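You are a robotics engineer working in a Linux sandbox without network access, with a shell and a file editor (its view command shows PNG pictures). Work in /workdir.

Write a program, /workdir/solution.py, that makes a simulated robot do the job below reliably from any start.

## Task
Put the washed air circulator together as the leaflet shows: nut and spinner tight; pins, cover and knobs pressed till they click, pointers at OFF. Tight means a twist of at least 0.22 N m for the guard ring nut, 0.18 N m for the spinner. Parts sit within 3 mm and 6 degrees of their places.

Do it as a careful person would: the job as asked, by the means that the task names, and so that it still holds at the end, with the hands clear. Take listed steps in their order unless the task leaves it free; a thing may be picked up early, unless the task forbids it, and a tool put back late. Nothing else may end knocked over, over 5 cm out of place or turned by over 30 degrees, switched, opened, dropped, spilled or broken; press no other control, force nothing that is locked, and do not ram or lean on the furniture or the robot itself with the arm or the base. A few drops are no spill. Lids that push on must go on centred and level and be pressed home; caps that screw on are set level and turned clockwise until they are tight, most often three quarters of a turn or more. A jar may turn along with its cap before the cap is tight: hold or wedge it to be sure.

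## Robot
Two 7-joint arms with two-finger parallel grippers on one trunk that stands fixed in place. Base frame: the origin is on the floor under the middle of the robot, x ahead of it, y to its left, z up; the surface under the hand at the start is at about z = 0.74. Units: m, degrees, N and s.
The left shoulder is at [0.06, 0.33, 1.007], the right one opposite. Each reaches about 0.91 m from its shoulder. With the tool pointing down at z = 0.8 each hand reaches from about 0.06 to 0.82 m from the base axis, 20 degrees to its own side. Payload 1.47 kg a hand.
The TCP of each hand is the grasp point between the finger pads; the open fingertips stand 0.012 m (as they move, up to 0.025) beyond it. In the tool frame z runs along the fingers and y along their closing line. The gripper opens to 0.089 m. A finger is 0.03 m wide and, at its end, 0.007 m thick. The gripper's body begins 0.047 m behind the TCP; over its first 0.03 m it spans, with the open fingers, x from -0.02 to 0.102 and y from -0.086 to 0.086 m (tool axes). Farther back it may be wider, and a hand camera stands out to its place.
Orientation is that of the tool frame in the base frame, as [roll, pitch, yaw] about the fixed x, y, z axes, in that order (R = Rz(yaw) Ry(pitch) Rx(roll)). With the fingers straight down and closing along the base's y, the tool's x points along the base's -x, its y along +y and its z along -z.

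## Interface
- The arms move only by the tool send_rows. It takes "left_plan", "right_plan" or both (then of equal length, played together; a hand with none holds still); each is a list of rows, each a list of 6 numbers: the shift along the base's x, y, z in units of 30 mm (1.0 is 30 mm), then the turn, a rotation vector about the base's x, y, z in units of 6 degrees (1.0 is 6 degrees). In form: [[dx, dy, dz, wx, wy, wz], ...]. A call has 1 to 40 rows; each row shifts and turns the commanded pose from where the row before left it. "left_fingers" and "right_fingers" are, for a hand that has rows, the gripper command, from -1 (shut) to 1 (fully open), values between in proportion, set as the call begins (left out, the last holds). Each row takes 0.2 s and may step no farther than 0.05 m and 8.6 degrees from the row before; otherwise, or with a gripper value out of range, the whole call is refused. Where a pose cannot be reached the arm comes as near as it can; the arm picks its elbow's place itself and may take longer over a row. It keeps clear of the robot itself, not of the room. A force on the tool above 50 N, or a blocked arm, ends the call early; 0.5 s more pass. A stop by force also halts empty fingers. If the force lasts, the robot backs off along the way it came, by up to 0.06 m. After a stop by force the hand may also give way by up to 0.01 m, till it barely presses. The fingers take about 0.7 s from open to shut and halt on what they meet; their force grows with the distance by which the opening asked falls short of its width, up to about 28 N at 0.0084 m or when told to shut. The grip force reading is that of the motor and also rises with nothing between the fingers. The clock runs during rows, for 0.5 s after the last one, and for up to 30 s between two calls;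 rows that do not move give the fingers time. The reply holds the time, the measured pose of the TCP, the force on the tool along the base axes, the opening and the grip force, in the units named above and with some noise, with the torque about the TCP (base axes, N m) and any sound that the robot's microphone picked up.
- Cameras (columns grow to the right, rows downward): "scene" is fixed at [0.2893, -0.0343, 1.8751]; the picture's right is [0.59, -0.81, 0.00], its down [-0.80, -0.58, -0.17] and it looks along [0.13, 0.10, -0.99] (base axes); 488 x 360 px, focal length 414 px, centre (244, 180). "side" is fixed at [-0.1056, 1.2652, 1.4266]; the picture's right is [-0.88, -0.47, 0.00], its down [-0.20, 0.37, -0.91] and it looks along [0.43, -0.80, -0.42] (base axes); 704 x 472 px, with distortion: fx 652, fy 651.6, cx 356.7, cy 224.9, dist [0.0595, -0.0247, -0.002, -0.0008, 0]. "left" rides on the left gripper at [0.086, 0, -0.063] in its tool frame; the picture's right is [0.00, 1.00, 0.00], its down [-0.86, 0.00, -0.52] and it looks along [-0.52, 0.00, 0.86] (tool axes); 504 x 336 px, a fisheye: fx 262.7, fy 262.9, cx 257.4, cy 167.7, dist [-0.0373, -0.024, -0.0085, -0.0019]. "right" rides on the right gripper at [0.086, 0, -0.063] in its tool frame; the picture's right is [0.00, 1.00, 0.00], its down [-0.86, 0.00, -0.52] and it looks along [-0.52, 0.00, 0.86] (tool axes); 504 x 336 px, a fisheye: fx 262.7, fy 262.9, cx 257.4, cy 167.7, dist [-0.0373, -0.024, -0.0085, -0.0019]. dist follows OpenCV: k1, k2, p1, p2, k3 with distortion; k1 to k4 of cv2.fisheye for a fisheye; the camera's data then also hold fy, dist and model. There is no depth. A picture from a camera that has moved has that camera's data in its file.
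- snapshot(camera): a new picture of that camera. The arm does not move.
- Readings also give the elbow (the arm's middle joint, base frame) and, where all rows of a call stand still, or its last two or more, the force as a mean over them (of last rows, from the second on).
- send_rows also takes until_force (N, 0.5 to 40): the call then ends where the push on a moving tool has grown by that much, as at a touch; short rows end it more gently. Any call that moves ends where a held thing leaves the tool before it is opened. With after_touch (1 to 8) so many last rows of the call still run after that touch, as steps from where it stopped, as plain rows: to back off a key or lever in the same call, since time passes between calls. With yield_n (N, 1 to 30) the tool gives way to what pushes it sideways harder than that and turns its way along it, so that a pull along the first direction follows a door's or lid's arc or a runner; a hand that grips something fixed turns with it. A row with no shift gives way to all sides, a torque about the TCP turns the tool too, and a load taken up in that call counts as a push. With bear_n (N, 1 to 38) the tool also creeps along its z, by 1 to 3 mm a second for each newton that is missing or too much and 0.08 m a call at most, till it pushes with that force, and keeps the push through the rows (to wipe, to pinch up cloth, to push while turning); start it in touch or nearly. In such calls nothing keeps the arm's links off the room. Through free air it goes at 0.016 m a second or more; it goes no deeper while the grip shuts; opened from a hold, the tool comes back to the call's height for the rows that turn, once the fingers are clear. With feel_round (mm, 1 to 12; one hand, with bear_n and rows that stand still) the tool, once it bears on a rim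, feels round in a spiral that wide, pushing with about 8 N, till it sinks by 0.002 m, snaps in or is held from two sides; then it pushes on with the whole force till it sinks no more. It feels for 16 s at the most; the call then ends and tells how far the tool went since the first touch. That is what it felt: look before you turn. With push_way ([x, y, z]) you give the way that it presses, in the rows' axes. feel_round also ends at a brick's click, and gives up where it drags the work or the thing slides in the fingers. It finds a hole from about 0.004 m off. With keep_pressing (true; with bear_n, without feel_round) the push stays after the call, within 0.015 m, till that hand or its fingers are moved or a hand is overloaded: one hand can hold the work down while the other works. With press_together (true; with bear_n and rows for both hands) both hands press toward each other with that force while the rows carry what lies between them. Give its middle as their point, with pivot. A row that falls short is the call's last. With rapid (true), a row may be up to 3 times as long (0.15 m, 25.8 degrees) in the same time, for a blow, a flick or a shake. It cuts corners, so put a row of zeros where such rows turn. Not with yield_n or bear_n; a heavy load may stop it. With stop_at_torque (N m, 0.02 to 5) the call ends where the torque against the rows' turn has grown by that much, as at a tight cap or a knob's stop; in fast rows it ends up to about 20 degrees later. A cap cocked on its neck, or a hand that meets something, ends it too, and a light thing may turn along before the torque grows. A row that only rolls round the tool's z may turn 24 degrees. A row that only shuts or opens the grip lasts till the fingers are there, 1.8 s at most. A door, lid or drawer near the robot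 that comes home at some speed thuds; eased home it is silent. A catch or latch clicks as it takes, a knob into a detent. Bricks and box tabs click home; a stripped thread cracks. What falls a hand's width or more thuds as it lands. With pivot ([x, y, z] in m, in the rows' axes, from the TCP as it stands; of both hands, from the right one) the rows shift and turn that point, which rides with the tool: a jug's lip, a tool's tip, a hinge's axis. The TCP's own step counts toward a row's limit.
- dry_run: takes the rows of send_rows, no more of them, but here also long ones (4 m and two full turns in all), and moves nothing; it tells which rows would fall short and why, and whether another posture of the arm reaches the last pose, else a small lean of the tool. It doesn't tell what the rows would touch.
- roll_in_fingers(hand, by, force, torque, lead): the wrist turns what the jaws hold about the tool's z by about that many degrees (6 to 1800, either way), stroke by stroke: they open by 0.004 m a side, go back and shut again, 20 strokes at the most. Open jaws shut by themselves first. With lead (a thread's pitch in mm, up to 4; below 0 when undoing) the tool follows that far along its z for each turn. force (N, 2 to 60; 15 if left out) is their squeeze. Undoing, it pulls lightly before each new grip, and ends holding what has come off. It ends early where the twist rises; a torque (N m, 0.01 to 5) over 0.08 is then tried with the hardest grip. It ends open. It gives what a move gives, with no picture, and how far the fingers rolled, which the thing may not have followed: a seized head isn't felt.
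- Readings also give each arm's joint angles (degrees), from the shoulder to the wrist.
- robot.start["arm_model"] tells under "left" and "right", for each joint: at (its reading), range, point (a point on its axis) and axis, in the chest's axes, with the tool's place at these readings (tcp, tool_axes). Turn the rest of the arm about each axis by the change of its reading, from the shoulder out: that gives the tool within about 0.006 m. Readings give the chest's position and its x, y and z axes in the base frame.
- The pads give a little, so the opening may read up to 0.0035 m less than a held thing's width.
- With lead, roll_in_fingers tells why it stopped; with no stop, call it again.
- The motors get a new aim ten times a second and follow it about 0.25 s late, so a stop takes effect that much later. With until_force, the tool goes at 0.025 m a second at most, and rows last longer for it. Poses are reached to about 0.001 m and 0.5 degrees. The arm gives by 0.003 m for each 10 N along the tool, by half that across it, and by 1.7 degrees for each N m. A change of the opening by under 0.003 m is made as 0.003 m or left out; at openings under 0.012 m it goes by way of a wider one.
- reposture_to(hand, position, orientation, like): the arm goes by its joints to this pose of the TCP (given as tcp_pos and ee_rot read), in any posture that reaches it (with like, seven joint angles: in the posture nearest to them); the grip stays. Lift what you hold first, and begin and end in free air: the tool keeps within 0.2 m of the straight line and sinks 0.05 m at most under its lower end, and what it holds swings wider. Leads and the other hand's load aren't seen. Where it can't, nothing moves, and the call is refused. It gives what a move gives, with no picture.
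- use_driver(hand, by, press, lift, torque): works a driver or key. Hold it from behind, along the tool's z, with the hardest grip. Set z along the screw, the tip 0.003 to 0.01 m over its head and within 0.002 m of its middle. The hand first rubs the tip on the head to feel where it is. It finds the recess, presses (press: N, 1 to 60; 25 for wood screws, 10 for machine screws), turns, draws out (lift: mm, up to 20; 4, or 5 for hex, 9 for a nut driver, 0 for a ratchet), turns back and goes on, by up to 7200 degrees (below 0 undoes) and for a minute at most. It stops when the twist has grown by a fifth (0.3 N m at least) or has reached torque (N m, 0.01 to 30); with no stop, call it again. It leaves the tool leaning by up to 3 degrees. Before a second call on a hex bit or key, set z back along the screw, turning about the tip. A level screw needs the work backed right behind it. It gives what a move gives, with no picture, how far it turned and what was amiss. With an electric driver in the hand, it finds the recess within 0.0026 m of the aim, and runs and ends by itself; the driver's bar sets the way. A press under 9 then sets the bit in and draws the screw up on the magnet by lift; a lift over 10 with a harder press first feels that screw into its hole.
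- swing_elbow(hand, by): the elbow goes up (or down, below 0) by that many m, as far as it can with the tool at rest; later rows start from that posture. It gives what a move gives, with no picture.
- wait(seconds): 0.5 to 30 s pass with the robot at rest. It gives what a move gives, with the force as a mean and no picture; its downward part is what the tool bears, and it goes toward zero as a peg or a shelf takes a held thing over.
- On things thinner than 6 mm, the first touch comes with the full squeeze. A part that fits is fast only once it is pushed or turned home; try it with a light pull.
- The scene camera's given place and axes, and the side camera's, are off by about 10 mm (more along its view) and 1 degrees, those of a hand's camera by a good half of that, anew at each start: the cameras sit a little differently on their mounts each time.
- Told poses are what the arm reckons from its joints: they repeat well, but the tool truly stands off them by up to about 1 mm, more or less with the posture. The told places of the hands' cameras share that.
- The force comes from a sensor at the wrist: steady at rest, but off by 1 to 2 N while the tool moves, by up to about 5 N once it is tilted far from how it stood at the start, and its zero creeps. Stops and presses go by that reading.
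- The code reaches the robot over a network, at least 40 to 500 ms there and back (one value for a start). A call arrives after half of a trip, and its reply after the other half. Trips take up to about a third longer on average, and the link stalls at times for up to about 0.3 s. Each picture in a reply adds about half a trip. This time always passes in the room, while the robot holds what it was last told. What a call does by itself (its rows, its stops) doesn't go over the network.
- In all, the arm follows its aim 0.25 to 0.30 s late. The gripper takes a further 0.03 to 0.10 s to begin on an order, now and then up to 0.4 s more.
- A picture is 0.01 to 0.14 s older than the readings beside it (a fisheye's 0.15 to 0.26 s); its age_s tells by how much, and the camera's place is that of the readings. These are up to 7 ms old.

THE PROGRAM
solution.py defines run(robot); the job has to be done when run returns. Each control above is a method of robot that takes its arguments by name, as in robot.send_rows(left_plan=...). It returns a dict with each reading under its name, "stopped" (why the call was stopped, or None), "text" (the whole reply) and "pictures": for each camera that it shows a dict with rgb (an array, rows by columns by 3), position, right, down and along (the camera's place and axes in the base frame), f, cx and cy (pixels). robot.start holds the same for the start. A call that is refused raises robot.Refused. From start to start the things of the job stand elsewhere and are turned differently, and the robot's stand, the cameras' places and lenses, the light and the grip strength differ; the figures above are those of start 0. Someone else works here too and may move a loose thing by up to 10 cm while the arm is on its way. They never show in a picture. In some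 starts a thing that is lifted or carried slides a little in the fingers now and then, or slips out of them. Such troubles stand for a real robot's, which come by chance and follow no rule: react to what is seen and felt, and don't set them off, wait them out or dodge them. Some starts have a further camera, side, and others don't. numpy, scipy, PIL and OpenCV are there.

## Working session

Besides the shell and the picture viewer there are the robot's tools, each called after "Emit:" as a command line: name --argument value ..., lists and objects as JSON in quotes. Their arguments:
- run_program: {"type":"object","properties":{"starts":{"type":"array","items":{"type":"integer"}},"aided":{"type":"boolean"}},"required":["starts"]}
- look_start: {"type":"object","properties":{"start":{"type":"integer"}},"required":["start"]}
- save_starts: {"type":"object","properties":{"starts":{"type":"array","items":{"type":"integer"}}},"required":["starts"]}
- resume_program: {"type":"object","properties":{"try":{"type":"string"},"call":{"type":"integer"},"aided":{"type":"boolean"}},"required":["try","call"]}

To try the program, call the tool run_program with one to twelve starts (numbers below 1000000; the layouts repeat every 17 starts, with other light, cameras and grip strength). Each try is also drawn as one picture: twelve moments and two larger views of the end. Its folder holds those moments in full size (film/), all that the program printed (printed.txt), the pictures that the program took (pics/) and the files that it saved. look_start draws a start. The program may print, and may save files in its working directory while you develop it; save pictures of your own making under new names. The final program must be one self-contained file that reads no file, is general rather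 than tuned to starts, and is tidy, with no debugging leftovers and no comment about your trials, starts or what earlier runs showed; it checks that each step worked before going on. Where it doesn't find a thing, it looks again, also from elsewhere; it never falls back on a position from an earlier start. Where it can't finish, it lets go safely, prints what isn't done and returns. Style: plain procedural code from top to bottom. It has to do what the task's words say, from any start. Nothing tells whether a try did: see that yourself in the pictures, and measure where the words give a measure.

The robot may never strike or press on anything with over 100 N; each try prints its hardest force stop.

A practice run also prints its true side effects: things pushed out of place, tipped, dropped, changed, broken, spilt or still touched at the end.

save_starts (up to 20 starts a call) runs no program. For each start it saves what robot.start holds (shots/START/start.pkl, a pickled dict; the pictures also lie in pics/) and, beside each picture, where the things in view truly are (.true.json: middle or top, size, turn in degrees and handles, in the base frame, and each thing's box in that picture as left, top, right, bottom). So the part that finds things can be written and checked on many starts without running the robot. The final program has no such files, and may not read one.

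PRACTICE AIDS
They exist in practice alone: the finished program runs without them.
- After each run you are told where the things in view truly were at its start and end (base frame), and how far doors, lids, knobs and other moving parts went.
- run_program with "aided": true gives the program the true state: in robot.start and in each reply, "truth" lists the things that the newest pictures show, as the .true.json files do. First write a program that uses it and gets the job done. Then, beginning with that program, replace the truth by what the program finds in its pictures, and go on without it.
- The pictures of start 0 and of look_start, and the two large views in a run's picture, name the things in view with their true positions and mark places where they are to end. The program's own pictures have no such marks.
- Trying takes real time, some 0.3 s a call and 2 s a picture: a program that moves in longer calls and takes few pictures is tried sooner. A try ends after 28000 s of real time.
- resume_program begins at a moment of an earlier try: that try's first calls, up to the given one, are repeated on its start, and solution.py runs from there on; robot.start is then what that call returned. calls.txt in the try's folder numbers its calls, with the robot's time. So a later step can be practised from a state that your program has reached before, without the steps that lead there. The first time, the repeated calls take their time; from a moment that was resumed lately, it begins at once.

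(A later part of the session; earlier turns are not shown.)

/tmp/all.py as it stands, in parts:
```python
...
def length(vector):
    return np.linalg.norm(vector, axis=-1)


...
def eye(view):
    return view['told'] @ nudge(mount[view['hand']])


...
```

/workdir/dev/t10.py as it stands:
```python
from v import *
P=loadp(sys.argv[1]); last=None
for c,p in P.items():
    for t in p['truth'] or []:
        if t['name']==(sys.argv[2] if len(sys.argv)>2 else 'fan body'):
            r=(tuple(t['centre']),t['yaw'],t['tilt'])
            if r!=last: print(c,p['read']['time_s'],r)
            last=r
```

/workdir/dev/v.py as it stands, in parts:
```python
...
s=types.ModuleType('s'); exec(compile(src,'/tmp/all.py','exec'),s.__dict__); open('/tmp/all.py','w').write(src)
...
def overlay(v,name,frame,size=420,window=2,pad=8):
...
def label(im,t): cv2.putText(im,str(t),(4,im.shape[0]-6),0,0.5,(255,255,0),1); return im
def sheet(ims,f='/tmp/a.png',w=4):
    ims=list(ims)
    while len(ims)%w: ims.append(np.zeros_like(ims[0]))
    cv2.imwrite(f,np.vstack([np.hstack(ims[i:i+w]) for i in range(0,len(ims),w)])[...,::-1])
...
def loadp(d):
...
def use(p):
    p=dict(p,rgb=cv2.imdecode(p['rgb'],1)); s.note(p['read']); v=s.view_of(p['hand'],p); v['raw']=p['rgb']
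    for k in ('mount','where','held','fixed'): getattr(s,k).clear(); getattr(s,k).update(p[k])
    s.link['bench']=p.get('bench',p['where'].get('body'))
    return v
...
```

```bash
cd /workdir && grep -h "snap" runs/023_start*/log.txt -H | sed "s/{'hardest press[^}]*}//; s/runs.023_//; s/.log.txt//" | cut -c1-330; cd dev; python t10.py 23:10 'rear guard' | tail -12;  python t10.py 23:10 'front guard' | tail -8
```

```text
start0: 215.9 #118    . send r 2  (0.3642 0.1964 0.8079 s90 l1) F [-0.8, -1.7, 23.1] Tz 0.0 o 0.0 q3 2 q7 -29 ey -0.145  {'heard': 'snap'}
start0: 325.8 #182    . send l 2  (0.3649 0.0833 0.8078 s-90 l0) F [-3.6, 2.0, 33.7] Tz 0.04 o 0.0 q3 2 q7 -50 ey 0.291  {'heard': 'snap'}
start1: 195.9 #126    . send l 2  (0.5193 0.1247 0.8075 s-60 l0) F [-3.7, 1.1, 26.7] Tz 0.03 o 0.0 q3 -0 q7 -35 ey 0.270  {'heard': 'snap'}
start1: 296.0 #192    . send r 2  (0.5101 0.0338 0.8070 s75 l2) F [-2.4, -1.8, 26.4] Tz 0.02 o 0.0 q3 2 q7 -35 ey -0.210  {'heard': 'snap'}
start1:1123.8 #622    . send r 2  (0.5106 0.0866 0.9134 s15 l1) F [2.0, 1.6, 12.7] Tz 0.01 o 0.0136 q3 10 q7 32 ey -0.212  {'heard': 'snap'}
start1:1542.8 #890    . send l 2  (0.6768 -0.0003 0.9267 s-30 l17) F [-3.2, 1.5, 27.3] Tz 0.03 o 0.0 q3 1 q7 -2 ey 0.233  {'heard': 'snap'}
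start1:2148.8 #1259    . send l 2  (0.6590 0.1795 0.9225 s-30 l1) F [-2.4, 0.4, 13.7] Tz 0.0 o 0.0 q3 1 q7 -16 ey 0.285  {'heard': 'snap'}
start10: 214.0 #127    . send l 2  (0.4570 0.1771 0.8078 s45 l1) F [-4.9, 1.9, 26.6] Tz 0.05 o 0.0 q3 -4 q7 66 ey 0.296  {'heard': 'snap'}
start10: 323.5 #193    . send l 2  (0.4741 0.0896 0.8076 s-30 l1) F [-2.9, 0.9, 32.8] Tz 0.01 o 0.0 q3 1 q7 0 ey 0.267  {'heard': 'snap'}
start10:1363.0 #737    . send l 2  (0.4670 0.1516 0.9227 s-60 l1) F [-0.4, 0.1, 22.0] Tz -0.03 o 0.0 q3 1 q7 -37 ey 0.314  {'heard': 'snap'}
start15: 241.6 #160    . send l 2  (0.5753 0.1337 0.8075 s-0 l0) F [-3.7, 0.6, 20.1] Tz -0.01 o 0.0 q3 0 q7 20 ey 0.267  {'heard': 'snap'}
start15: 341.9 #224    . send l 2  (0.5720 0.0350 0.8072 s-60 l0) F [-2.2, 1.5, 18.3] Tz -0.01 o 0.0 q3 2 q7 -29 ey 0.230  {'heard': 'snap'}
start15:1148.5 #655    . send r 2  (0.5625 0.0861 0.9122 s16 l1) F [2.2, 2.3, 14.9] Tz 0.01 o 0.0137 q3 12 q7 28 ey -0.203  {'heard': 'snap'}
start7: 179.0 #120    . send l 2  (0.5150 0.1275 0.8077 s-60 l0) F [-2.7, 0.7, 22.4] Tz 0.03 o 0.0 q3 1 q7 -35 ey 0.273  {'heard': 'snap'}
start7: 268.1 #184    . send l 2  (0.5111 0.0360 0.8076 s-75 l-0) F [-3.5, 2.5, 17.6] Tz 0.03 o 0.0 q3 2 q7 -41 ey 0.239  {'heard': 'snap'}
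start7:1156.8 #687    . send r 2  (0.5040 0.0884 0.9143 s14 l1) F [1.8, 2.3, 12.3] Tz 0.03 o 0.0134 q3 14 q7 34 ey -0.219  {'heard': 'snap'}
start7:1384.8 #848    . send l 2  (0.6709 0.0001 0.9274 s-30 l18) F [0.1, 1.7, 2.3] Tz -0.09 o 0.0 q3 1 q7 -2 ey 0.235 stopped in row 2 (left hand): the arm was blocked; the commanded pose is now the measured one {'heard': 'snap'}
start9: 167.5 #115    . send l 2  (0.6214 0.1431 0.8076 s45 l0) F [-3.9, 1.3, 32.3] Tz -0.01 o 0.0 q3 -0 q7 62 ey 0.266  {'heard': 'snap'}
start9: 256.9 #179    . send l 2  (0.6240 0.0423 0.8078 s-15 l1) F [-2.7, 0.6, 23.3] Tz 0.01 o 0.0 q3 1 q7 13 ey 0.226  {'heard': 'snap'}
start9:1363.1 #839    . send l 2  (0.6084 0.0844 0.9235 s30 l1) F [-1.9, 1.4, 16.0] Tz 0.01 o 0.0 q3 0 q7 54 ey 0.257  {'heard': 'snap'}
start9:1546.7 #970    . send r 2  (0.7609 -0.0063 0.9162 s74 l41) F [-1.7, 0.0, 14.2] Tz -0.02 o 0.0136 q3 3 q7 -80 ey -0.257  {'heard': 'snap'}
4 11.0 ((0.577, 0.487, 0.764), -90.0, 0)
219 367.8 ((0.577, 0.488, 0.764), -90.0, 0)
222 377.1 ((0.574, 0.141, 0.888), -90.0, 0)
243 406.6 ((0.574, 0.141, 0.86), -90.0, 0)
374 692.8 ((0.574, 0.14, 0.86), -90.0, 0)
543 1040.2 ((0.574, 0.141, 0.86), -90.0, 0)
4 11.0 ((0.583, -0.203, 0.771), -90.0, 0)
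568 1086.5 ((0.561, 0.142, 0.921), -89.0, 0)
581 1106.1 ((0.561, 0.142, 0.903), -89.0, 0)
744 1374.5 ((0.561, 0.14, 0.903), -90.0, 0)
```

```bash
cd /workdir && for s in 1 7 9 10 15; do echo start $s; awk '/> fit_pin/{f=1} f{print}' runs/023_start$s/log.txt | sed "s/{'hardest press[^}]*}//" | grep -B2 "snap" | cut -c1-110; done; awk '/> install pin 2/{f=1} f&&/> insert/{g=1} g{print} g&&/> press/{exit}' runs/023_start1/log.txt | cut -c1-130; awk '/> install pin 3/{f=1} f&&/> insert/{g=1} g{print} g&&/> press/{exit}' runs/023_start1/log.txt | cut -c1-130
```

```text
start 1
1121.5 #620    . send r 2  (0.5107 0.0867 0.9176 s15 l1) F [-1.7, -0.6, 14.3] Tz -0.02 o 0.0136 q3 10 q7 31 ey
1122.7 #621    . send r 2  (0.5104 0.0865 0.9172 s15 l1) F [-0.7, 0.2, 14.9] Tz 0.0 o 0.0136 q3 10 q7 31 ey -0
1123.8 #622    . send r 2  (0.5106 0.0866 0.9134 s15 l1) F [2.0, 1.6, 12.7] Tz 0.01 o 0.0136 q3 10 q7 32 ey -0
--
1540.5 #888    . send l 2  (0.6773 -0.0002 0.9298 s-30 l18) F [0.8, -0.5, 24.0] Tz 0.03 o 0.0 q3 1 q7 -2 ey 0.
1541.6 #889    . send l 2  (0.6778 -0.0006 0.9292 s-30 l18) F [0.1, -1.0, 26.1] Tz 0.02 o 0.0 q3 1 q7 -2 ey 0.
1542.8 #890    . send l 2  (0.6768 -0.0003 0.9267 s-30 l17) F [-3.2, 1.5, 27.3] Tz 0.03 o 0.0 q3 1 q7 -2 ey 0.
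--
2146.4 #1257    . send l 2  (0.6594 0.1799 0.9265 s-30 l1) F [-1.9, 0.5, 12.1] Tz -0.02 o 0.0 q3 1 q7 -16 ey 0
2147.6 #1258    . send l 2  (0.6597 0.1800 0.9246 s-30 l1) F [-2.3, 0.5, 13.1] Tz -0.01 o 0.0 q3 1 q7 -16 ey 0
2148.8 #1259    . send l 2  (0.6590 0.1795 0.9225 s-30 l1) F [-2.4, 0.4, 13.7] Tz 0.0 o 0.0 q3 1 q7 -16 ey 0.2
start 7
1154.7 #685    . send r 2  (0.5037 0.0885 0.9190 s14 l1) F [-0.7, -0.1, 13.9] Tz 0.01 o 0.0134 q3 14 q7 34 ey 
1155.8 #686    . send r 2  (0.5038 0.0886 0.9185 s14 l1) F [-1.8, -1.1, 16.7] Tz 0.0 o 0.0134 q3 14 q7 34 ey -
1156.8 #687    . send r 2  (0.5040 0.0884 0.9143 s14 l1) F [1.8, 2.3, 12.3] Tz 0.03 o 0.0134 q3 14 q7 34 ey -0
--
1382.2 #846    . send l 2  (0.6719 -0.0014 0.9290 s-30 l18) F [0.3, 2.2, 33.6] Tz -0.13 o 0.0 q3 1 q7 -2 ey 0.
1383.3 #847    . send l 2  (0.6712 -0.0010 0.9274 s-30 l18) F [-1.1, 2.6, 34.4] Tz -0.13 o 0.0 q3 1 q7 -2 ey 0
1384.8 #848    . send l 2  (0.6709 0.0001 0.9274 s-30 l18) F [0.1, 1.7, 2.3] Tz -0.09 o 0.0 q3 1 q7 -2 ey 0.23
start 9
1361.1 #837    . send l 2  (0.6091 0.0846 0.9265 s30 l0) F [-2.1, 0.4, 12.2] Tz 0.0 o 0.0 q3 0 q7 54 ey 0.257 
1362.1 #838    . send l 2  (0.6088 0.0846 0.9262 s30 l1) F [-2.2, 0.7, 15.4] Tz 0.0 o 0.0 q3 0 q7 54 ey 0.257 
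1363.1 #839    . send l 2  (0.6084 0.0844 0.9235 s30 l1) F [-1.9, 1.4, 16.0] Tz 0.01 o 0.0 q3 0 q7 54 ey 0.257
--
1544.7 #968    . send r 2  (0.7607 -0.0059 0.9201 s74 l41) F [-1.6, 0.3, 15.2] Tz -0.02 o 0.0136 q3 3 q7 -79 e
1545.7 #969    . send r 2  (0.7608 -0.0059 0.9200 s74 l41) F [-2.1, -0.1, 16.1] Tz -0.01 o 0.0136 q3 3 q7 -80 
1546.7 #970    . send r 2  (0.7609 -0.0063 0.9162 s74 l41) F [-1.7, 0.0, 14.2] Tz -0.02 o 0.0136 q3 3 q7 -80 e
start 10
1360.5 #735    . send l 2  (0.4680 0.1510 0.9273 s-60 l1) F [0.1, 1.6, 19.5] Tz -0.02 o 0.0 q3 1 q7 -37 ey 0.3
1361.7 #736    . send l 2  (0.4682 0.1515 0.9269 s-60 l1) F [-0.3, 1.5, 23.1] Tz -0.03 o 0.0 q3 1 q7 -37 ey 0.
1363.0 #737    . send l 2  (0.4670 0.1516 0.9227 s-60 l1) F [-0.4, 0.1, 22.0] Tz -0.03 o 0.0 q3 1 q7 -37 ey 0.
start 15
1146.3 #653    . send r 2  (0.5624 0.0857 0.9168 s16 l1) F [-0.4, 0.1, 17.1] Tz 0.01 o 0.0137 q3 12 q7 28 ey -
1147.4 #654    . send r 2  (0.5623 0.0857 0.9164 s16 l1) F [-0.2, -1.0, 19.2] Tz 0.0 o 0.0137 q3 12 q7 28 ey -
1148.5 #655    . send r 2  (0.5625 0.0861 0.9122 s16 l1) F [2.2, 2.3, 14.9] Tz 0.01 o 0.0137 q3 12 q7 28 ey -0
1479.7 #846    > insert right 0.003 0.0015
1485.8 #847     . send r 25  (0.6722 0.0008 0.9412 s-30 l16) F [-1.0, 1.3, -0.6] Tz -0.03 o 0.0136 q3 6 q7 70 ey -0.209  
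1485.8 #847     > regard right
1485.8 #848      fit pin moved [-0.1 -0.2  1.4] share 0.93 err [-1.   0.8  1.4] true [0.669, 0.003, 0.91] yaw -36.0/-135 tilt 0/0
1485.8 #848      fit pin moved [-0.1 -0.2  5.4] share 0.93 err [-1.   0.8  1.4] true [0.669, 0.003, 0.91] yaw -36.0/-135 tilt 0/0
1485.8 #848      fit pin moved [-0.1 -0.2  9.3] share 0.93 err [-1.   0.8  1.3] true [0.669, 0.003, 0.91] yaw -36.0/-135 tilt 0/0
1485.8 #848       in hand [-17.1  -0.6  41.6] err [-0.9  0.9  0. ] true [0.669, 0.003, 0.91] yaw -36.0/-135 tilt 0/0
1487.7 #849     . send r 3 {'until_force': 6} (0.6722 0.0010 0.9342 s-30 l16) F [-0.9, 1.28, -0.66] Tz -0.03 o 0.0136 q3 6 q7 70 e
1488.9 #850     . send r 2  (0.6723 0.0011 0.9315 s-30 l16) F [-1.1, 1.3, -0.9] Tz -0.02 o 0.0136 q3 6 q7 70 ey -0.209  
1490.0 #851     . send r 2  (0.6720 0.0012 0.9304 s-30 l16) F [-1.2, 1.3, -0.7] Tz -0.02 o 0.0136 q3 6 q7 70 ey -0.209  
1491.2 #852     . send r 2  (0.6720 -0.0000 0.9277 s-30 l16) F [-1.0, 1.2, -0.6] Tz -0.02 o 0.0136 q3 6 q7 70 ey -0.209  
1492.4 #853     . send r 2  (0.6728 0.0009 0.9255 s-30 l16) F [-0.8, 1.2, -0.9] Tz -0.02 o 0.0136 q3 6 q7 70 ey -0.209  
1493.6 #854     . send r 2  (0.6728 0.0007 0.9244 s-30 l16) F [-0.8, 1.2, -0.7] Tz -0.03 o 0.0136 q3 6 q7 70 ey -0.209  
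1494.8 #855    . send r 2  (0.6725 0.0008 0.9239 s-30 l16) F [-0.6, 1.6, 1.1] Tz -0.03 o 0.0136 q3 6 q7 71 ey -0.209  
1496.0 #856    . send r 2  (0.6724 0.0012 0.9239 s-30 l16) F [0.3, 2.4, 3.2] Tz -0.03 o 0.0136 q3 6 q7 71 ey -0.209  
1497.2 #857    . send r 2  (0.6726 0.0013 0.9236 s-30 l16) F [-1.9, 0.8, 5.9] Tz -0.02 o 0.0136 q3 6 q7 71 ey -0.209  
1498.3 #858    . send r 2  (0.6726 0.0014 0.9231 s-30 l16) F [-2.6, 0.3, 7.2] Tz -0.02 o 0.0136 q3 6 q7 71 ey -0.209  
1499.5 #859    . send r 2  (0.6724 0.0013 0.9229 s-30 l16) F [-1.6, 1.1, 8.9] Tz -0.02 o 0.0136 q3 6 q7 71 ey -0.209  
1500.6 #860    . send r 2  (0.6724 0.0013 0.9226 s-30 l16) F [-2.5, 0.5, 11.1] Tz -0.01 o 0.0136 q3 6 q7 71 ey -0.209  
1501.8 #861    . send r 2  (0.6724 0.0013 0.9224 s-30 l16) F [-1.8, 0.9, 13.0] Tz -0.02 o 0.0136 q3 6 q7 71 ey -0.210  
1503.0 #862    . send r 2  (0.6724 0.0012 0.9221 s-30 l16) F [-2.0, 0.6, 13.9] Tz -0.02 o 0.0136 q3 6 q7 71 ey -0.210  
1504.2 #863    . send r 2  (0.6724 0.0012 0.9219 s-30 l16) F [-3.0, 0.2, 16.1] Tz -0.02 o 0.0136 q3 6 q7 71 ey -0.210  
1505.4 #864    . send r 2  (0.6719 0.0011 0.9219 s-30 l16) F [-1.6, 0.6, 17.4] Tz -0.03 o 0.0136 q3 6 q7 71 ey -0.211  
1506.5 #865    . send r 2  (0.6718 0.0010 0.9217 s-30 l16) F [0.2, 1.8, 18.2] Tz -0.04 o 0.0136 q3 6 q7 71 ey -0.211  
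1507.7 #866    . send r 2  (0.6720 0.0011 0.9214 s-30 l16) F [-3.0, 0.6, 20.6] Tz -0.02 o 0.0136 q3 6 q7 71 ey -0.211  
1507.7 #866    > let_go right
1509.0 #867     . send r 2  (0.6727 0.0016 0.9213 s-30 l16) F [3.0, 3.9, -0.4] Tz -0.04 o 0.0136 q3 5 q7 71 ey -0.209  
1510.6 #868     . send r 1 {'right_fingers': -0.5135135135135135} (0.6726 0.0015 0.9211 s-30 l16) F [-0.49, 1.36, -0.41] Tz -0.03 
1512.6 #869     . send r 6  (0.6721 0.0011 0.9516 s-30 l16) F [-0.8, 1.3, -0.8] Tz -0.04 o 0.0217 q3 6 q7 70 ey -0.210  
1512.6 #869   > press pin 2
2090.6 #1216    > insert right 0.003 0.0015
2093.7 #1217     . send r 9  (0.4590 -0.2159 1.0313 s0 l40) F [-0.6, 1.3, -1.1] Tz -0.12 o 0.0136 q3 -4 q7 42 ey -0.383  
2096.4 #1218     . repo r 0  (0.6647 0.1699 1.0314 s45 l40) F [-1.4, 1.4, -1.1] Tz -0.18 o 0.0136 q3 2 q7 -9 ey -0.195  
2098.2 #1219     . send r 5  (0.6639 0.1688 0.9421 s45 l40) F [-1.2, 0.9, -1.3] Tz -0.13 o 0.0136 q3 3 q7 -10 ey -0.188  
2098.2 #1219     > regard right
2098.2 #1220      fit pin moved [-0.   0.  -0.3] share 0.93 err [-0.7  0.  -0.5] true [0.669, 0.174, 0.911] yaw -19.0/-45 tilt 0/0
2098.2 #1220      fit pin moved [-0.   0.   3.5] share 0.93 err [-0.7  0.  -0.6] true [0.669, 0.174, 0.911] yaw -19.0/-45 tilt 0/0
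2098.2 #1220      fit pin moved [-0.   0.   7.6] share 0.93 err [-0.7  0.  -0.6] true [0.669, 0.174, 0.911] yaw -19.0/-45 tilt 0/0
2098.2 #1220       in hand [-23.7  -0.6  38.6] err [-0.7  0.  -0.2] true [0.669, 0.174, 0.911] yaw -19.0/-45 tilt 0/0
2100.2 #1221     . send r 3 {'until_force': 6} (0.6645 0.1691 0.9333 s45 l40) F [-1.28, 1.17, -1.14] Tz -0.15 o 0.0136 q3 4 q7 -11
2101.3 #1222     . send r 2  (0.6643 0.1694 0.9315 s45 l40) F [-1.1, 1.2, -1.3] Tz -0.15 o 0.0136 q3 4 q7 -11 ey -0.186  
2102.5 #1223     . send r 2  (0.6651 0.1700 0.9296 s45 l40) F [-1.0, 1.5, -1.3] Tz -0.16 o 0.0136 q3 4 q7 -11 ey -0.186  
2103.7 #1224     . send r 2  (0.6645 0.1693 0.9277 s45 l40) F [-1.4, 1.3, -1.2] Tz -0.18 o 0.0136 q3 4 q7 -11 ey -0.186  
2104.8 #1225     . send r 2  (0.6645 0.1695 0.9269 s45 l40) F [-0.7, 1.9, 0.9] Tz -0.17 o 0.0136 q3 4 q7 -11 ey -0.186  
2106.0 #1226     . send r 2  (0.6647 0.1695 0.9264 s45 l40) F [-1.4, 1.2, 2.2] Tz -0.17 o 0.0136 q3 4 q7 -11 ey -0.186  
2107.2 #1227     . send r 2  (0.6647 0.1695 0.9261 s45 l40) F [-1.6, 1.1, 3.0] Tz -0.18 o 0.0136 q3 4 q7 -11 ey -0.186  
2108.4 #1228    . send r 2  (0.6645 0.1697 0.9252 s45 l40) F [-2.3, 0.5, 4.4] Tz -0.17 o 0.0136 q3 4 q7 -11 ey -0.185  
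2109.5 #1229    . send r 2  (0.6645 0.1697 0.9248 s45 l41) F [-2.2, -0.4, 5.4] Tz -0.16 o 0.0136 q3 4 q7 -11 ey -0.185  
2110.7 #1230    . send r 2  (0.6644 0.1694 0.9219 s45 l41) F [-1.3, 1.6, 4.5] Tz -0.17 o 0.0136 q3 4 q7 -11 ey -0.185  
2111.8 #1231    . send r 2  (0.6643 0.1694 0.9219 s45 l41) F [-1.1, 0.7, 6.1] Tz -0.17 o 0.0136 q3 4 q7 -11 ey -0.185  
2113.0 #1232    . send r 2  (0.6643 0.1693 0.9219 s45 l41) F [-2.5, 0.4, 7.8] Tz -0.16 o 0.0136 q3 4 q7 -11 ey -0.186  
2114.2 #1233    . send r 2  (0.6643 0.1694 0.9215 s45 l41) F [-2.6, -0.6, 9.4] Tz -0.17 o 0.0136 q3 4 q7 -11 ey -0.185  
2115.4 #1234    . send r 2  (0.6642 0.1692 0.9214 s45 l41) F [-1.9, 1.1, 10.0] Tz -0.16 o 0.0136 q3 4 q7 -12 ey -0.186  
2116.6 #1235    . send r 2  (0.6642 0.1692 0.9211 s45 l41) F [-2.0, 0.2, 11.6] Tz -0.17 o 0.0136 q3 4 q7 -11 ey -0.186  
2117.8 #1236    . send r 2  (0.6642 0.1691 0.9207 s45 l41) F [-3.5, -0.1, 13.5] Tz -0.18 o 0.0136 q3 4 q7 -12 ey -0.186  
2119.1 #1237    . send r 2  (0.6638 0.1690 0.9205 s45 l42) F [-1.6, 0.4, 14.9] Tz -0.15 o 0.0136 q3 4 q7 -12 ey -0.186  
2120.3 #1238    . send r 2  (0.6638 0.1690 0.9203 s45 l42) F [-1.6, 0.3, 15.8] Tz -0.16 o 0.0136 q3 4 q7 -12 ey -0.186  
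2121.4 #1239    . send r 2  (0.6637 0.1688 0.9200 s45 l42) F [-1.5, 1.6, 17.2] Tz -0.17 o 0.0136 q3 4 q7 -12 ey -0.187  
2122.6 #1240    . send r 2  (0.6634 0.1686 0.9196 s45 l42) F [-1.7, 0.6, 18.8] Tz -0.16 o 0.0136 q3 4 q7 -12 ey -0.186  
2123.8 #1241    . send r 2  (0.6634 0.1686 0.9196 s45 l42) F [-1.7, 0.5, 19.0] Tz -0.16 o 0.0136 q3 4 q7 -12 ey -0.186  
2123.8 #1241    > let_go right
2125.2 #1242     . send r 2  (0.6644 0.1691 0.9199 s45 l40) F [1.4, 3.5, -0.3] Tz -0.15 o 0.0136 q3 4 q7 -11 ey -0.186  
2126.3 #1243     . send r 1 {'right_fingers': -0.5135135135135135} (0.6637 0.1685 0.9190 s45 l40) F [-0.56, 1.7, -1.12] Tz -0.12 o
2128.3 #1244     . send r 6  (0.6639 0.1686 0.9498 s45 l40) F [-1.0, 1.0, -1.5] Tz -0.14 o 0.0217 q3 4 q7 -10 ey -0.189  
2128.3 #1244   > press pin 3
```

```bash
cd /workdir && awk '/> fit_pin/{f=1} f{print}' runs/023_start1/log.txt | grep -v " \. \|regard\|fit pin moved" | cut -c1-165 | awk '/fit front guard/{n++; if(n>12) next} {print}' | head -150
```

```text
1039.2 #568  > fit_pin pin 1
1039.2 #568   > find pin 1
1039.2 #568    > survey right 0
1049.2 #575     fit tray moved [0.2 0.2 0. ] share 0.87 err [-0.2  0.5  0. ] true [0.59, -0.195, 0.75] yaw -90.0/-90 tilt 0/0
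1049.2 #575      seen cover(-81,-149) pin 1(-148,-306) pin 2(-118,-405) pin 3(-178,-369)
1049.2 #575   > study_pins pin 1
1063.8 #583      pin 1 err [-1.   0.5  0.5] true [0.47, -0.215, 0.76] yaw -90.0/-90 tilt 0/0
1063.8 #583      pin 2 err [-1.   0.3  0. ] true [0.504, -0.327, 0.751] yaw 14.0/-74 tilt 91/90
1063.8 #583      pin 3 err [-0.8  0.4  0. ] true [0.452, -0.285, 0.751] yaw 54.0/-32 tilt 91/90
1063.8 #583   > install pin 1 0.003 0.0015 20
1063.8 #583    choose pin 1 cost 0.04 right (0.4612 -0.2223 0.7893 s45 l0) (0.5106 0.0861 0.9243 s15 l0)
1063.8 #583    > locate right
1075.9 #589     fit front guard moved [0.2 0.1 0.3] share 0.84 err [-0.6  0.2  0.3] true [0.611, 0.089, 0.903] yaw -90.0/-90 tilt 0/0
1075.9 #589    > pick right pin 1
1084.8 #594     fit pin 1 moved [ 0.1 -0.1  0. ] share 0.76 err [-0.9  0.3  0.5] true [0.47, -0.215, 0.76] yaw -90.0/-90 tilt 0/0
1084.8 #594     > grasp right pin 1 0.014
1096.7 #604       in hand [10.3 -0.5 41.7] err [-0.7  0.4 -0.5] true [0.469, -0.215, 0.761] yaw -90.0/-90 tilt 0/0
1099.0 #605    > insert right 0.003 0.0015
1105.5 #607       in hand [10.3 -0.5 41.7] err [-0.9  0.   0.1] true [0.523, 0.089, 0.911] yaw -120.0/-120 tilt 0/0
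1123.8 #622    > let_go right
1128.6 #625  > fit_pin pin 2
1128.6 #625   > find pin 2
1128.6 #625    > survey right 0
1138.2 #633     fit tray moved [0.1 0.2 0. ] share 0.88 err [-0.5  0.7  0. ] true [0.59, -0.195, 0.75] yaw -90.0/-90 tilt 0/0
1138.2 #633      seen cover(-81,-148) pin 2(-119,-404) pin 3(-178,-368)
1138.2 #633   > study_pins pin 2
1153.5 #641      pin 2 err [0.3 0.9 3.6] true [0.503, -0.327, 0.751] yaw 14.0/-73 tilt 91/92
1153.5 #641      pin 3 err [0.3 0.  3. ] true [0.452, -0.285, 0.751] yaw 54.0/-32 tilt 91/88
1153.5 #641   > stand_up pin 2
1153.5 #641    choose pin 2 cost 40.00
1153.5 #641    > lay_out pin 2
1153.5 #641     > any_grip right pin 2
1153.5 #641       grip (0.5041 -0.3289 0.7741 s-73 l0) (0.014, np.float64(0.0055)) crowd 0.0 strain 0.027777777777777776
1165.4 #645     > grasp right pin 2 0.014 0.0083 0.002
1195.2 #666     > let_go right
1199.6 #669    > study_pins pin 2
1216.9 #679       pin 2 err [-0.8  0.5  0.9] true [0.657, -0.119, 0.751] yaw 14.0/-72 tilt 91/95
1216.9 #679       pin 3 err [0.3 0.  3. ] true [0.452, -0.285, 0.751] yaw 54.0/-32 tilt 91/88
1216.9 #679    choose pin 2 cost 1.65 right (0.6621 -0.1368 0.7731 s108 l52) (0.4906 -0.2085 0.7867 s15 l-38)
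1216.9 #679    > lay_out pin 2
1216.9 #679     > any_grip right pin 2
1216.9 #679       grip (0.6602 -0.1310 0.7710 s-72 l0) (0.014, np.float64(0.0055)) crowd 0.0 strain 0.2777777777777778
1229.4 #683     > grasp right pin 2 0.014 0.0083 0.002
1259.5 #706     > let_go right
1263.8 #709    > study_pins pin 2
1280.6 #719       pin 2 err [-0.4  0.9  2.3] true [0.658, -0.119, 0.751] yaw 11.0/-73 tilt 91/96
1280.6 #719       pin 3 err [0.3 0.  3. ] true [0.452, -0.285, 0.751] yaw 54.0/-32 tilt 91/88
1280.6 #719    choose pin 2 cost 1.65 right (0.6634 -0.1364 0.7745 s107 l52) (0.4906 -0.2085 0.7867 s15 l-38)
1280.6 #719    > lay_out pin 2
1280.6 #719     > any_grip right pin 2
1280.6 #719       grip (0.6590 -0.1226 0.7724 s107 l0) (0.014, np.float64(0.0055)) crowd 0.0 strain 0.2361111111111111
1292.5 #723     > grasp right pin 2 0.014 0.0083 0.002
1325.0 #745     > let_go right
1329.3 #748    > study_pins pin 2
1343.4 #756       pin 2 err [-1.1  0.1  1.7] true [0.565, -0.122, 0.751] yaw -76.0/-158 tilt 91/90
1343.4 #756       pin 3 err [0.3 0.  3. ] true [0.452, -0.285, 0.751] yaw 54.0/-32 tilt 91/88
1343.4 #756    ! stand_up Setback('the pin does not come to lie in the open')
1343.4 #756   ! fit_pin Setback('the pin does not come to lie in the open')
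1343.4 #756  > recover
1343.4 #756  > fit_pin pin 2
1343.4 #756   > find pin 2
1343.4 #756    > survey right 0
1351.3 #761     fit tray moved [0.  0.4 0. ] share 0.92 err [-0.6  0.9  0. ] true [0.59, -0.195, 0.75] yaw -90.0/-90 tilt 0/0
1351.3 #761      seen cover(-82,-148) pin 2(-42,-208) pin 3(-178,-369)
1351.3 #761   > study_pins pin 2
1366.2 #769      pin 2 err [-1.1  0.1  2.7] true [0.565, -0.122, 0.751] yaw -76.0/-158 tilt 91/89
1366.2 #769      pin 3 err [-1.2  0.6  0. ] true [0.452, -0.285, 0.751] yaw 54.0/-32 tilt 91/90
1366.2 #769   > stand_up pin 2
1366.2 #769    choose pin 2 cost 0.94 right (0.5462 -0.1292 0.7758 s22 l52) (0.4906 -0.2084 0.7867 s15 l-38)
1366.2 #769    > pick right pin 2
1372.0 #772     fit pin 2 moved [-0.8 -0.6  0. ] share 0.96 err [-1.9 -0.5  2.9] true [0.565, -0.122, 0.751] yaw -76.0/-158 tilt 91/90
1372.0 #772     > grasp right pin 2 0.014
1382.8 #781       in hand [ 3.6  0.8 39.5] err [-1.8 -0.5  2.9] true [0.565, -0.122, 0.751] yaw -79.0/-162 tilt 91/90
1385.1 #782    > insert right 0.006 0.0025
1389.8 #784       in hand [ 3.6  0.8 39.5] err [2.6 1.7 0.8] true [0.467, -0.217, 0.784] yaw 7.0/-255 tilt 3/4
1395.2 #789       in hand [ 3.6  0.8 39.5] err [2.6 0.8 1.4] true [0.468, -0.215, 0.772] yaw 7.0/-255 tilt 2/0
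1395.2 #789     > caught right
1423.4 #812    > let_go right
1427.9 #815   > study_pins pin 2
1444.5 #825      pin 2 err [-1.   0.9  0.5] true [0.469, -0.216, 0.76] yaw 9.0/-90 tilt 0/0
1444.5 #825      pin 3 err [0.8 0.6 0. ] true [0.45, -0.285, 0.751] yaw 55.0/-32 tilt 91/90
1444.5 #825   > install pin 2 0.003 0.0015 20
1444.5 #825    choose pin 2 cost 1.02 right (0.4724 -0.2139 0.7914 s15 l16) (0.6724 0.0020 0.9264 s-30 l16)
1444.5 #825    > locate right
1458.1 #831     fit front guard moved [0.5 0.  0.1] share 0.67 err [-0.2  0.3  0.1] true [0.611, 0.089, 0.903] yaw -90.0/-90 tilt 0/0
1458.1 #831    > pick right pin 2
1466.2 #836     fit pin 2 moved [-0.6 -0.   0. ] share 0.94 err [-1.6  0.9  0.5] true [0.469, -0.216, 0.76] yaw 9.0/-90 tilt 0/0
1466.2 #836     > grasp right pin 2 0.014
1477.1 #845       in hand [-17.1  -0.6  41.6] err [-1.2  0.7 -0.5] true [0.468, -0.215, 0.761] yaw 10.0/-90 tilt 0/0
1479.7 #846    > insert right 0.003 0.0015
1485.8 #848       in hand [-17.1  -0.6  41.6] err [-0.9  0.9  0. ] true [0.669, 0.003, 0.91] yaw -36.0/-135 tilt 0/0
1507.7 #866    > let_go right
1512.6 #869   > press pin 2
1545.2 #891  > fit_pin pin 3
1545.2 #891   > find pin 3
1545.2 #891    > survey right 0
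1560.6 #901     fit tray moved [0.1 0.2 0. ] share 0.88 err [-0.4  0.3  0. ] true [0.588, -0.195, 0.75] yaw -90.0/-90 tilt 0/0
1560.6 #901      seen cover(-83,-150) pin 3(-177,-371)
1560.6 #901   > study_pins pin 3
1576.3 #909      pin 3 err [-0.4  0.1  1.3] true [0.45, -0.285, 0.751] yaw 55.0/-33 tilt 91/92
1576.3 #909   > stand_up pin 3
1576.3 #909    choose pin 3 cost 16.57 right (0.4657 -0.2952 0.7739 s147 l52) (0.4881 -0.2093 0.7867 s15 l-38)
1576.3 #909    > lay_out pin 3
1576.3 #909     > any_grip right pin 3
1576.3 #909       grip (0.4478 -0.2838 0.7788 s-33 l0) (0.014, np.float64(-0.0015)) crowd 0.8194432763053578 strain 0.006234389363165718
1588.2 #913     > grasp right pin 3 0.014 0.0013 0.002
1604.5 #926      ! grasp Setback('the fingers did not close on the pin')
1604.5 #926     ! lay_out Setback('the fingers did not close on the pin')
1604.5 #926    ! stand_up Setback('the fingers did not close on the pin')
1604.5 #926   ! fit_pin Setback('the fingers did not close on the pin')
1604.5 #926  > recover
1608.1 #928  > fit_pin pin 3
1608.1 #928   > find pin 3
1608.1 #928    > survey right 0
1616.5 #935     fit tray moved [0.2 0.2 0. ] share 0.82 err [-0.3  0.3  0. ] true [0.588, -0.195, 0.75] yaw -90.0/-90 tilt 0/0
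1616.5 #935      seen cover(-83,-150) pin 3(-178,-372)
1616.5 #935   > study_pins pin 3
1633.5 #943      pin 3 err [-0.9  0.9  2.3] true [0.45, -0.287, 0.751] yaw 49.0/-34 tilt 91/96
1633.5 #943   > stand_up pin 3
1633.5 #943    choose pin 3 cost 15.97 right (0.4650 -0.2967 0.7745 s146 l52) (0.4883 -0.2093 0.7867 s15 l-38)
1633.5 #943    > lay_out pin 3
1633.5 #943     > any_grip right pin 3
1633.5 #943       grip (0.4444 -0.2830 0.7794 s-34 l0) (0.014, np.float64(-0.0015)) crowd 0.5840293688765122 strain 0.023476133152668086
1644.2 #947     > grasp right pin 3 0.014 0.0013 0.002
1661.6 #961      ! grasp Setback('the fingers did not close on the pin')
1661.6 #961     ! lay_out Setback('the fingers did not close on the pin')
1661.6 #961    ! stand_up Setback('the fingers did not close on the pin')
1661.6 #961   ! fit_pin Setback('the fingers did not close on the pin')
1661.6 #961  > recover
1665.6 #963  > fit_pin pin 3
1665.6 #963   > find pin 3
1665.6 #963    > survey right 0
1674.7 #970     fit tray moved [0.1 0.1 0. ] share 0.97 err [-0.3  0.4  0. ] true [0.588, -0.195, 0.75] yaw -90.0/-90 tilt 0/0
1674.7 #970      seen cover(-82,-150) pin 3(-175,-368)
1674.7 #970   > study_pins pin 3
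1690.8 #978      pin 3 err [0.  0.5 2.6] true [0.452, -0.283, 0.751] yaw 55.0/-34 tilt 91/94
1690.8 #978   > stand_up pin 3
1690.8 #978    choose pin 3 cost 15.42 right (0.4680 -0.2931 0.7750 s146 l52) (0.4884 -0.2091 0.7867 s15 l-38)
1690.8 #978    > lay_out pin 3
1690.8 #978     > any_grip right pin 3
1690.8 #978       grip (0.4570 -0.2794 0.7833 s-90 l44) (np.float64(0.018287084912212426), np.float64(-0.0015)) crowd 0.7519304603981909 strain 1.1111111111111112
1704.1 #982     > grasp right pin 3 0.018287084912212426 0.0013 0.002
1720.4 #995      ! grasp Setback('the fingers did not close on the pin')
1720.4 #995     ! lay_out Setback('the fingers did not close on the pin')
1720.4 #995    ! stand_up Setback('the fingers did not close on the pin')
1720.4 #995   ! fit_pin Setback('the fingers did not close on the pin')
1720.4 #995  > recover
1723.8 #997  > fit_pin pin 3
1723.8 #997   > find pin 3
1723.8 #997    > survey right 0
```

```bash
cd /workdir/dev && cat > t29.py <<'EOF'
# python t29.py RUN:START pin call(after)...  the 3 study views before each call, with the estimate made from them
from v import *
P=loadp(sys.argv[1]); name=sys.argv[2]; ims=[]; C=sorted(P)
for c in map(int,sys.argv[3:]):
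    i=C.index(c); F=P[C[i+1]]['where'].get(name)
    for k in C[i-2:i+1]:
        v=use(P[k]); ims.append(label(overlay(v,'pin',F,size=420,pad=14),'%d d%.0f'%(k,1000*s.length((s.eye(v)-F)[:3,3]))))
sheet(ims,w=3)
EOF
python - <<'EOF'
from v import *
P=loadp('23:1'); print([c for c in sorted(P) if 630<c<1000]); print(P[641]['mount'])
EOF
python t29.py 23:1 'pin 2' 641 719 769
```

```text
[633, 636, 639, 641, 674, 677, 679, 714, 717, 719, 751, 754, 756, 758, 761, 764, 767, 769, 772, 781, 784, 789, 820, 823, 825, 828, 831, 836, 845, 848, 898, 901, 904, 907, 909, 932, 935, 938, 941, 943, 967, 970, 973, 976, 978]
{'left': array([ 0.  ,  0.  , -0.  , -0.  ,  0.01,  0.01]), 'right': array([ 0.  ,  0.  , -0.01, -0.01,  0.01,  0.  ])}
```

View /tmp/a.png

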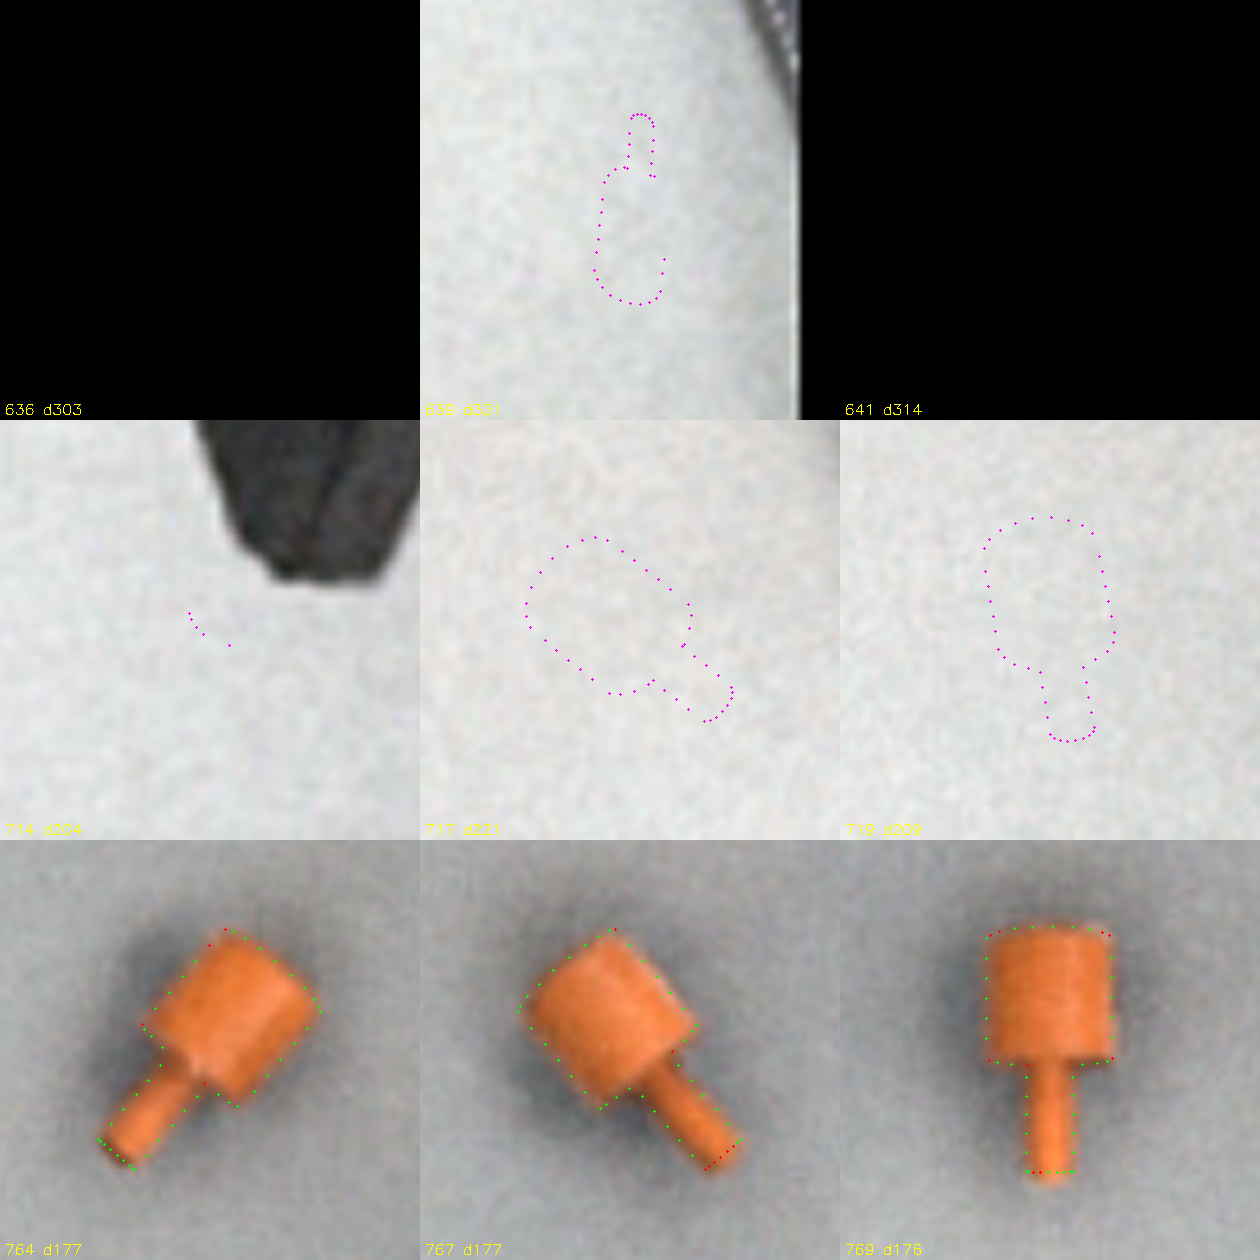

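```bash
cd /workdir && grep -n -B32 -A6 "held thing left" runs/023_start9/log.txt | sed "s/{'hardest press[^}]*}//" | cut -c1-250 | head -50; cd dev; python t10.py 23:9 'locking pin' | tail
```

```text
1182-1560.5 #981     fit tray moved [0.2 0.2 0. ] share 0.95 err [-0.6  0.4  0. ] true [0.689, -0.194, 0.75] yaw -90.0/-90 tilt 0/0
1183-1560.5 #981      seen cover(-63,-202) pin 3(-169,-346)
1184-1560.5 #981   > study_pins pin 3
1185-1564.6 #982    . repo r 0  (0.5380 -0.2656 0.8279 s50 l22) F [-0.6, 0.0, -0.2] Tz -0.03 o 0.0888 q3 4 q7 -79 ey -0.324  
1186-1565.6 #983    . send r 2  (0.5390 -0.2658 0.8282 s50 l22) F [-0.2, -0.1, 0.0] Tz -0.01 o 0.0888 q3 4 q7 -79 ey -0.324  
1187-1569.7 #985    . repo r 0  (0.5318 -0.2284 0.8281 s-30 l22) F [-0.2, 0.1, -0.1] Tz 0.0 o 0.0888 q3 -1 q7 80 ey -0.305  
1188-1570.7 #986    . send r 2  (0.5320 -0.2285 0.8284 s-30 l22) F [-0.3, -0.4, -0.1] Tz 0.03 o 0.0888 q3 -1 q7 80 ey -0.306  
1189-1573.9 #988    . send r 12  (0.5286 -0.2488 0.8282 s10 l22) F [-0.32, 0.07, 0.15] Tz -0.01 o 0.0888 q3 15 q7 4 ey -0.325  
1190-1573.9 #989      pin 3 err [-0.6  0.7  1.4] true [0.554, -0.248, 0.751] yaw -43.0/45 tilt 91/89
1191-1573.9 #989   > stand_up pin 3
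1192-1573.9 #989    choose pin 3 cost 18.99 right (0.5669 -0.2337 0.7744 s-135 l52) (0.5839 -0.2880 0.7867 s45 l-38)
1193-1573.9 #989    > lay_out pin 3
1194-1573.9 #989     > any_grip right pin 3
1195-1573.9 #989       grip (0.5590 -0.2521 0.7792 s-40 l0) (np.float64(0.02667576281119119), np.float64(-0.0015)) crowd 0.9066368873806055 strain 0.020555833113065893
1196-1581.1 #990     . send r 1 {'right_fingers': -0.3091044411893876} (0.5287 -0.2488 0.8282 s10 l22) F [-0.24, 0.08, 0.06] Tz -0.02 o 0.0308 q3 15 q7 4 ey -0.325  
1197-1584.5 #991     . send r 14  (0.5591 -0.2522 0.8189 s-40 l0) F [-0.59, 0.01, 0.0] Tz 0.0 o 0.0308 q3 6 q7 51 ey -0.317  
1198-1584.5 #991     > grasp right pin 3 0.02667576281119119 0.0013 0.002
1199-1586.3 #992      . send r 4 {'until_force': 6} (0.5589 -0.2521 0.8012 s-40 l-0) F [-0.36, -0.02, 0.39] Tz -0.01 o 0.0308 q3 6 q7 51 ey -0.317  
1200-1587.3 #993      . send r 2  (0.5592 -0.2522 0.7993 s-40 l-0) F [-0.4, 0.0, 0.0] Tz -0.01 o 0.0308 q3 6 q7 51 ey -0.317  
1201-1588.3 #994      . send r 2  (0.5592 -0.2523 0.7976 s-40 l-0) F [-0.3, 0.1, 0.0] Tz 0.0 o 0.0308 q3 6 q7 51 ey -0.317  
1202-1589.3 #995      . send r 2  (0.5592 -0.2521 0.7953 s-40 l-0) F [-0.2, 0.0, 0.1] Tz 0.0 o 0.0308 q3 6 q7 51 ey -0.317  
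1203-1590.3 #996      . send r 2  (0.5590 -0.2521 0.7931 s-40 l-0) F [0.0, 0.2, 0.2] Tz 0.0 o 0.0308 q3 6 q7 51 ey -0.317  
1204-1591.3 #997      . send r 2  (0.5590 -0.2525 0.7911 s-40 l-0) F [0.0, 0.2, 0.4] Tz 0.0 o 0.0308 q3 6 q7 51 ey -0.316  
1205-1592.3 #998      . send r 2  (0.5591 -0.2525 0.7893 s-40 l-0) F [-0.4, 0.1, 0.5] Tz 0.0 o 0.0308 q3 6 q7 51 ey -0.316  
1206-1593.3 #999      . send r 2  (0.5592 -0.2514 0.7871 s-40 l-0) F [-0.4, -0.1, 0.1] Tz 0.01 o 0.0308 q3 6 q7 51 ey -0.316  
1207-1594.3 #1000      . send r 2  (0.5588 -0.2523 0.7853 s-40 l-0) F [-0.1, 0.2, 0.2] Tz 0.0 o 0.0308 q3 6 q7 51 ey -0.316  
1208-1595.3 #1001      . send r 2  (0.5589 -0.2520 0.7831 s-40 l-0) F [-0.7, 0.1, 1.0] Tz 0.0 o 0.0308 q3 6 q7 51 ey -0.316  
1209-1596.3 #1002      . send r 2  (0.5591 -0.2522 0.7811 s-40 l-0) F [-0.1, -0.3, 0.0] Tz 0.0 o 0.0308 q3 6 q7 51 ey -0.316  
1210-1597.4 #1003      . send r 2  (0.5589 -0.2523 0.7791 s-40 l-0) F [-0.2, -0.1, 0.2] Tz 0.0 o 0.0308 q3 6 q7 51 ey -0.316  
1211-1598.4 #1004      . send r 1 {'right_fingers': -1.0} (0.5591 -0.2520 0.7795 s-40 l-0) F [0.24, 0.58, 0.7] Tz -0.07 o 0.022 q3 6 q7 51 ey -0.316  
1212-1600.2 #1005     . send r 6  (0.5593 -0.2520 0.8093 s-40 l-0) F [0.3, -0.5, -3.3] Tz -0.04 o 0.022 q3 6 q7 51 ey -0.316  
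1213-1601.4 #1006     . send r 2  (0.5587 -0.2519 0.8524 s-40 l-0) F [-0.5, 0.3, -3.2] Tz 0.04 o 0.022 q3 6 q7 50 ey -0.318  
1214:1602.6 #1007     . repo r 0  (0.5644 -0.2512 0.8558 s-35 l-0) F [0.1, 0.3, -0.2] Tz 0.0 o 0.0 q3 7 q7 45 ey -0.319 stopped (right hand): the held thing left the tool; the commanded pose is now the measured one {'heard': 'thud', 'stopped (right h
1215:1602.6 #1007     ! lay_out Setback('the right arm was stopped on its way: stopped (right hand): the held thing left the tool; the commanded pose is now the measured one')
1216:1602.6 #1007    ! stand_up Setback('the right arm was stopped on its way: stopped (right hand): the held thing left the tool; the commanded pose is now the measured one')
1217:1602.6 #1007   ! fit_pin Setback('the right arm was stopped on its way: stopped (right hand): the held thing left the tool; the commanded pose is now the measured one')
1218-1602.6 #1007  > recover
1219-1602.6 #1007  > fit_pin pin 3
1220-1602.6 #1007   > find pin 3
1221-1602.6 #1007    > survey right 0
1222-1604.5 #1008     . repo r 0  (0.6309 -0.0873 0.9554 s23 l25) F [-0.2, -0.3, 0.0] Tz 0.01 o 0.0 q3 0 q7 0 ey -0.283  
1223-1605.5 #1009     . send r 2  (0.6313 -0.0865 0.9538 s23 l25) F [-0.1, -0.4, 0.6] Tz 0.02 o 0.0 q3 0 q7 1 ey -0.282  
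1266 1952.2 ((0.764, 0.001, 0.886), -33.0, 1)
1269 1956.2 ((0.619, 0.09, 0.886), -91.0, 1)
1269 1956.2 ((0.14, -0.156, 0.053), -33.0, 91)
1269 1956.2 ((0.764, 0.001, 0.886), -33.0, 1)
1274 1963.8 ((0.619, 0.09, 0.886), -91.0, 1)
1274 1963.8 ((0.14, -0.156, 0.053), -33.0, 91)
1274 1963.8 ((0.764, 0.001, 0.886), -33.0, 1)
1277 1966.3 ((0.619, 0.09, 0.886), -91.0, 1)
1277 1966.3 ((0.14, -0.156, 0.053), -33.0, 91)
1277 1966.3 ((0.764, 0.001, 0.886), -33.0, 1)
```

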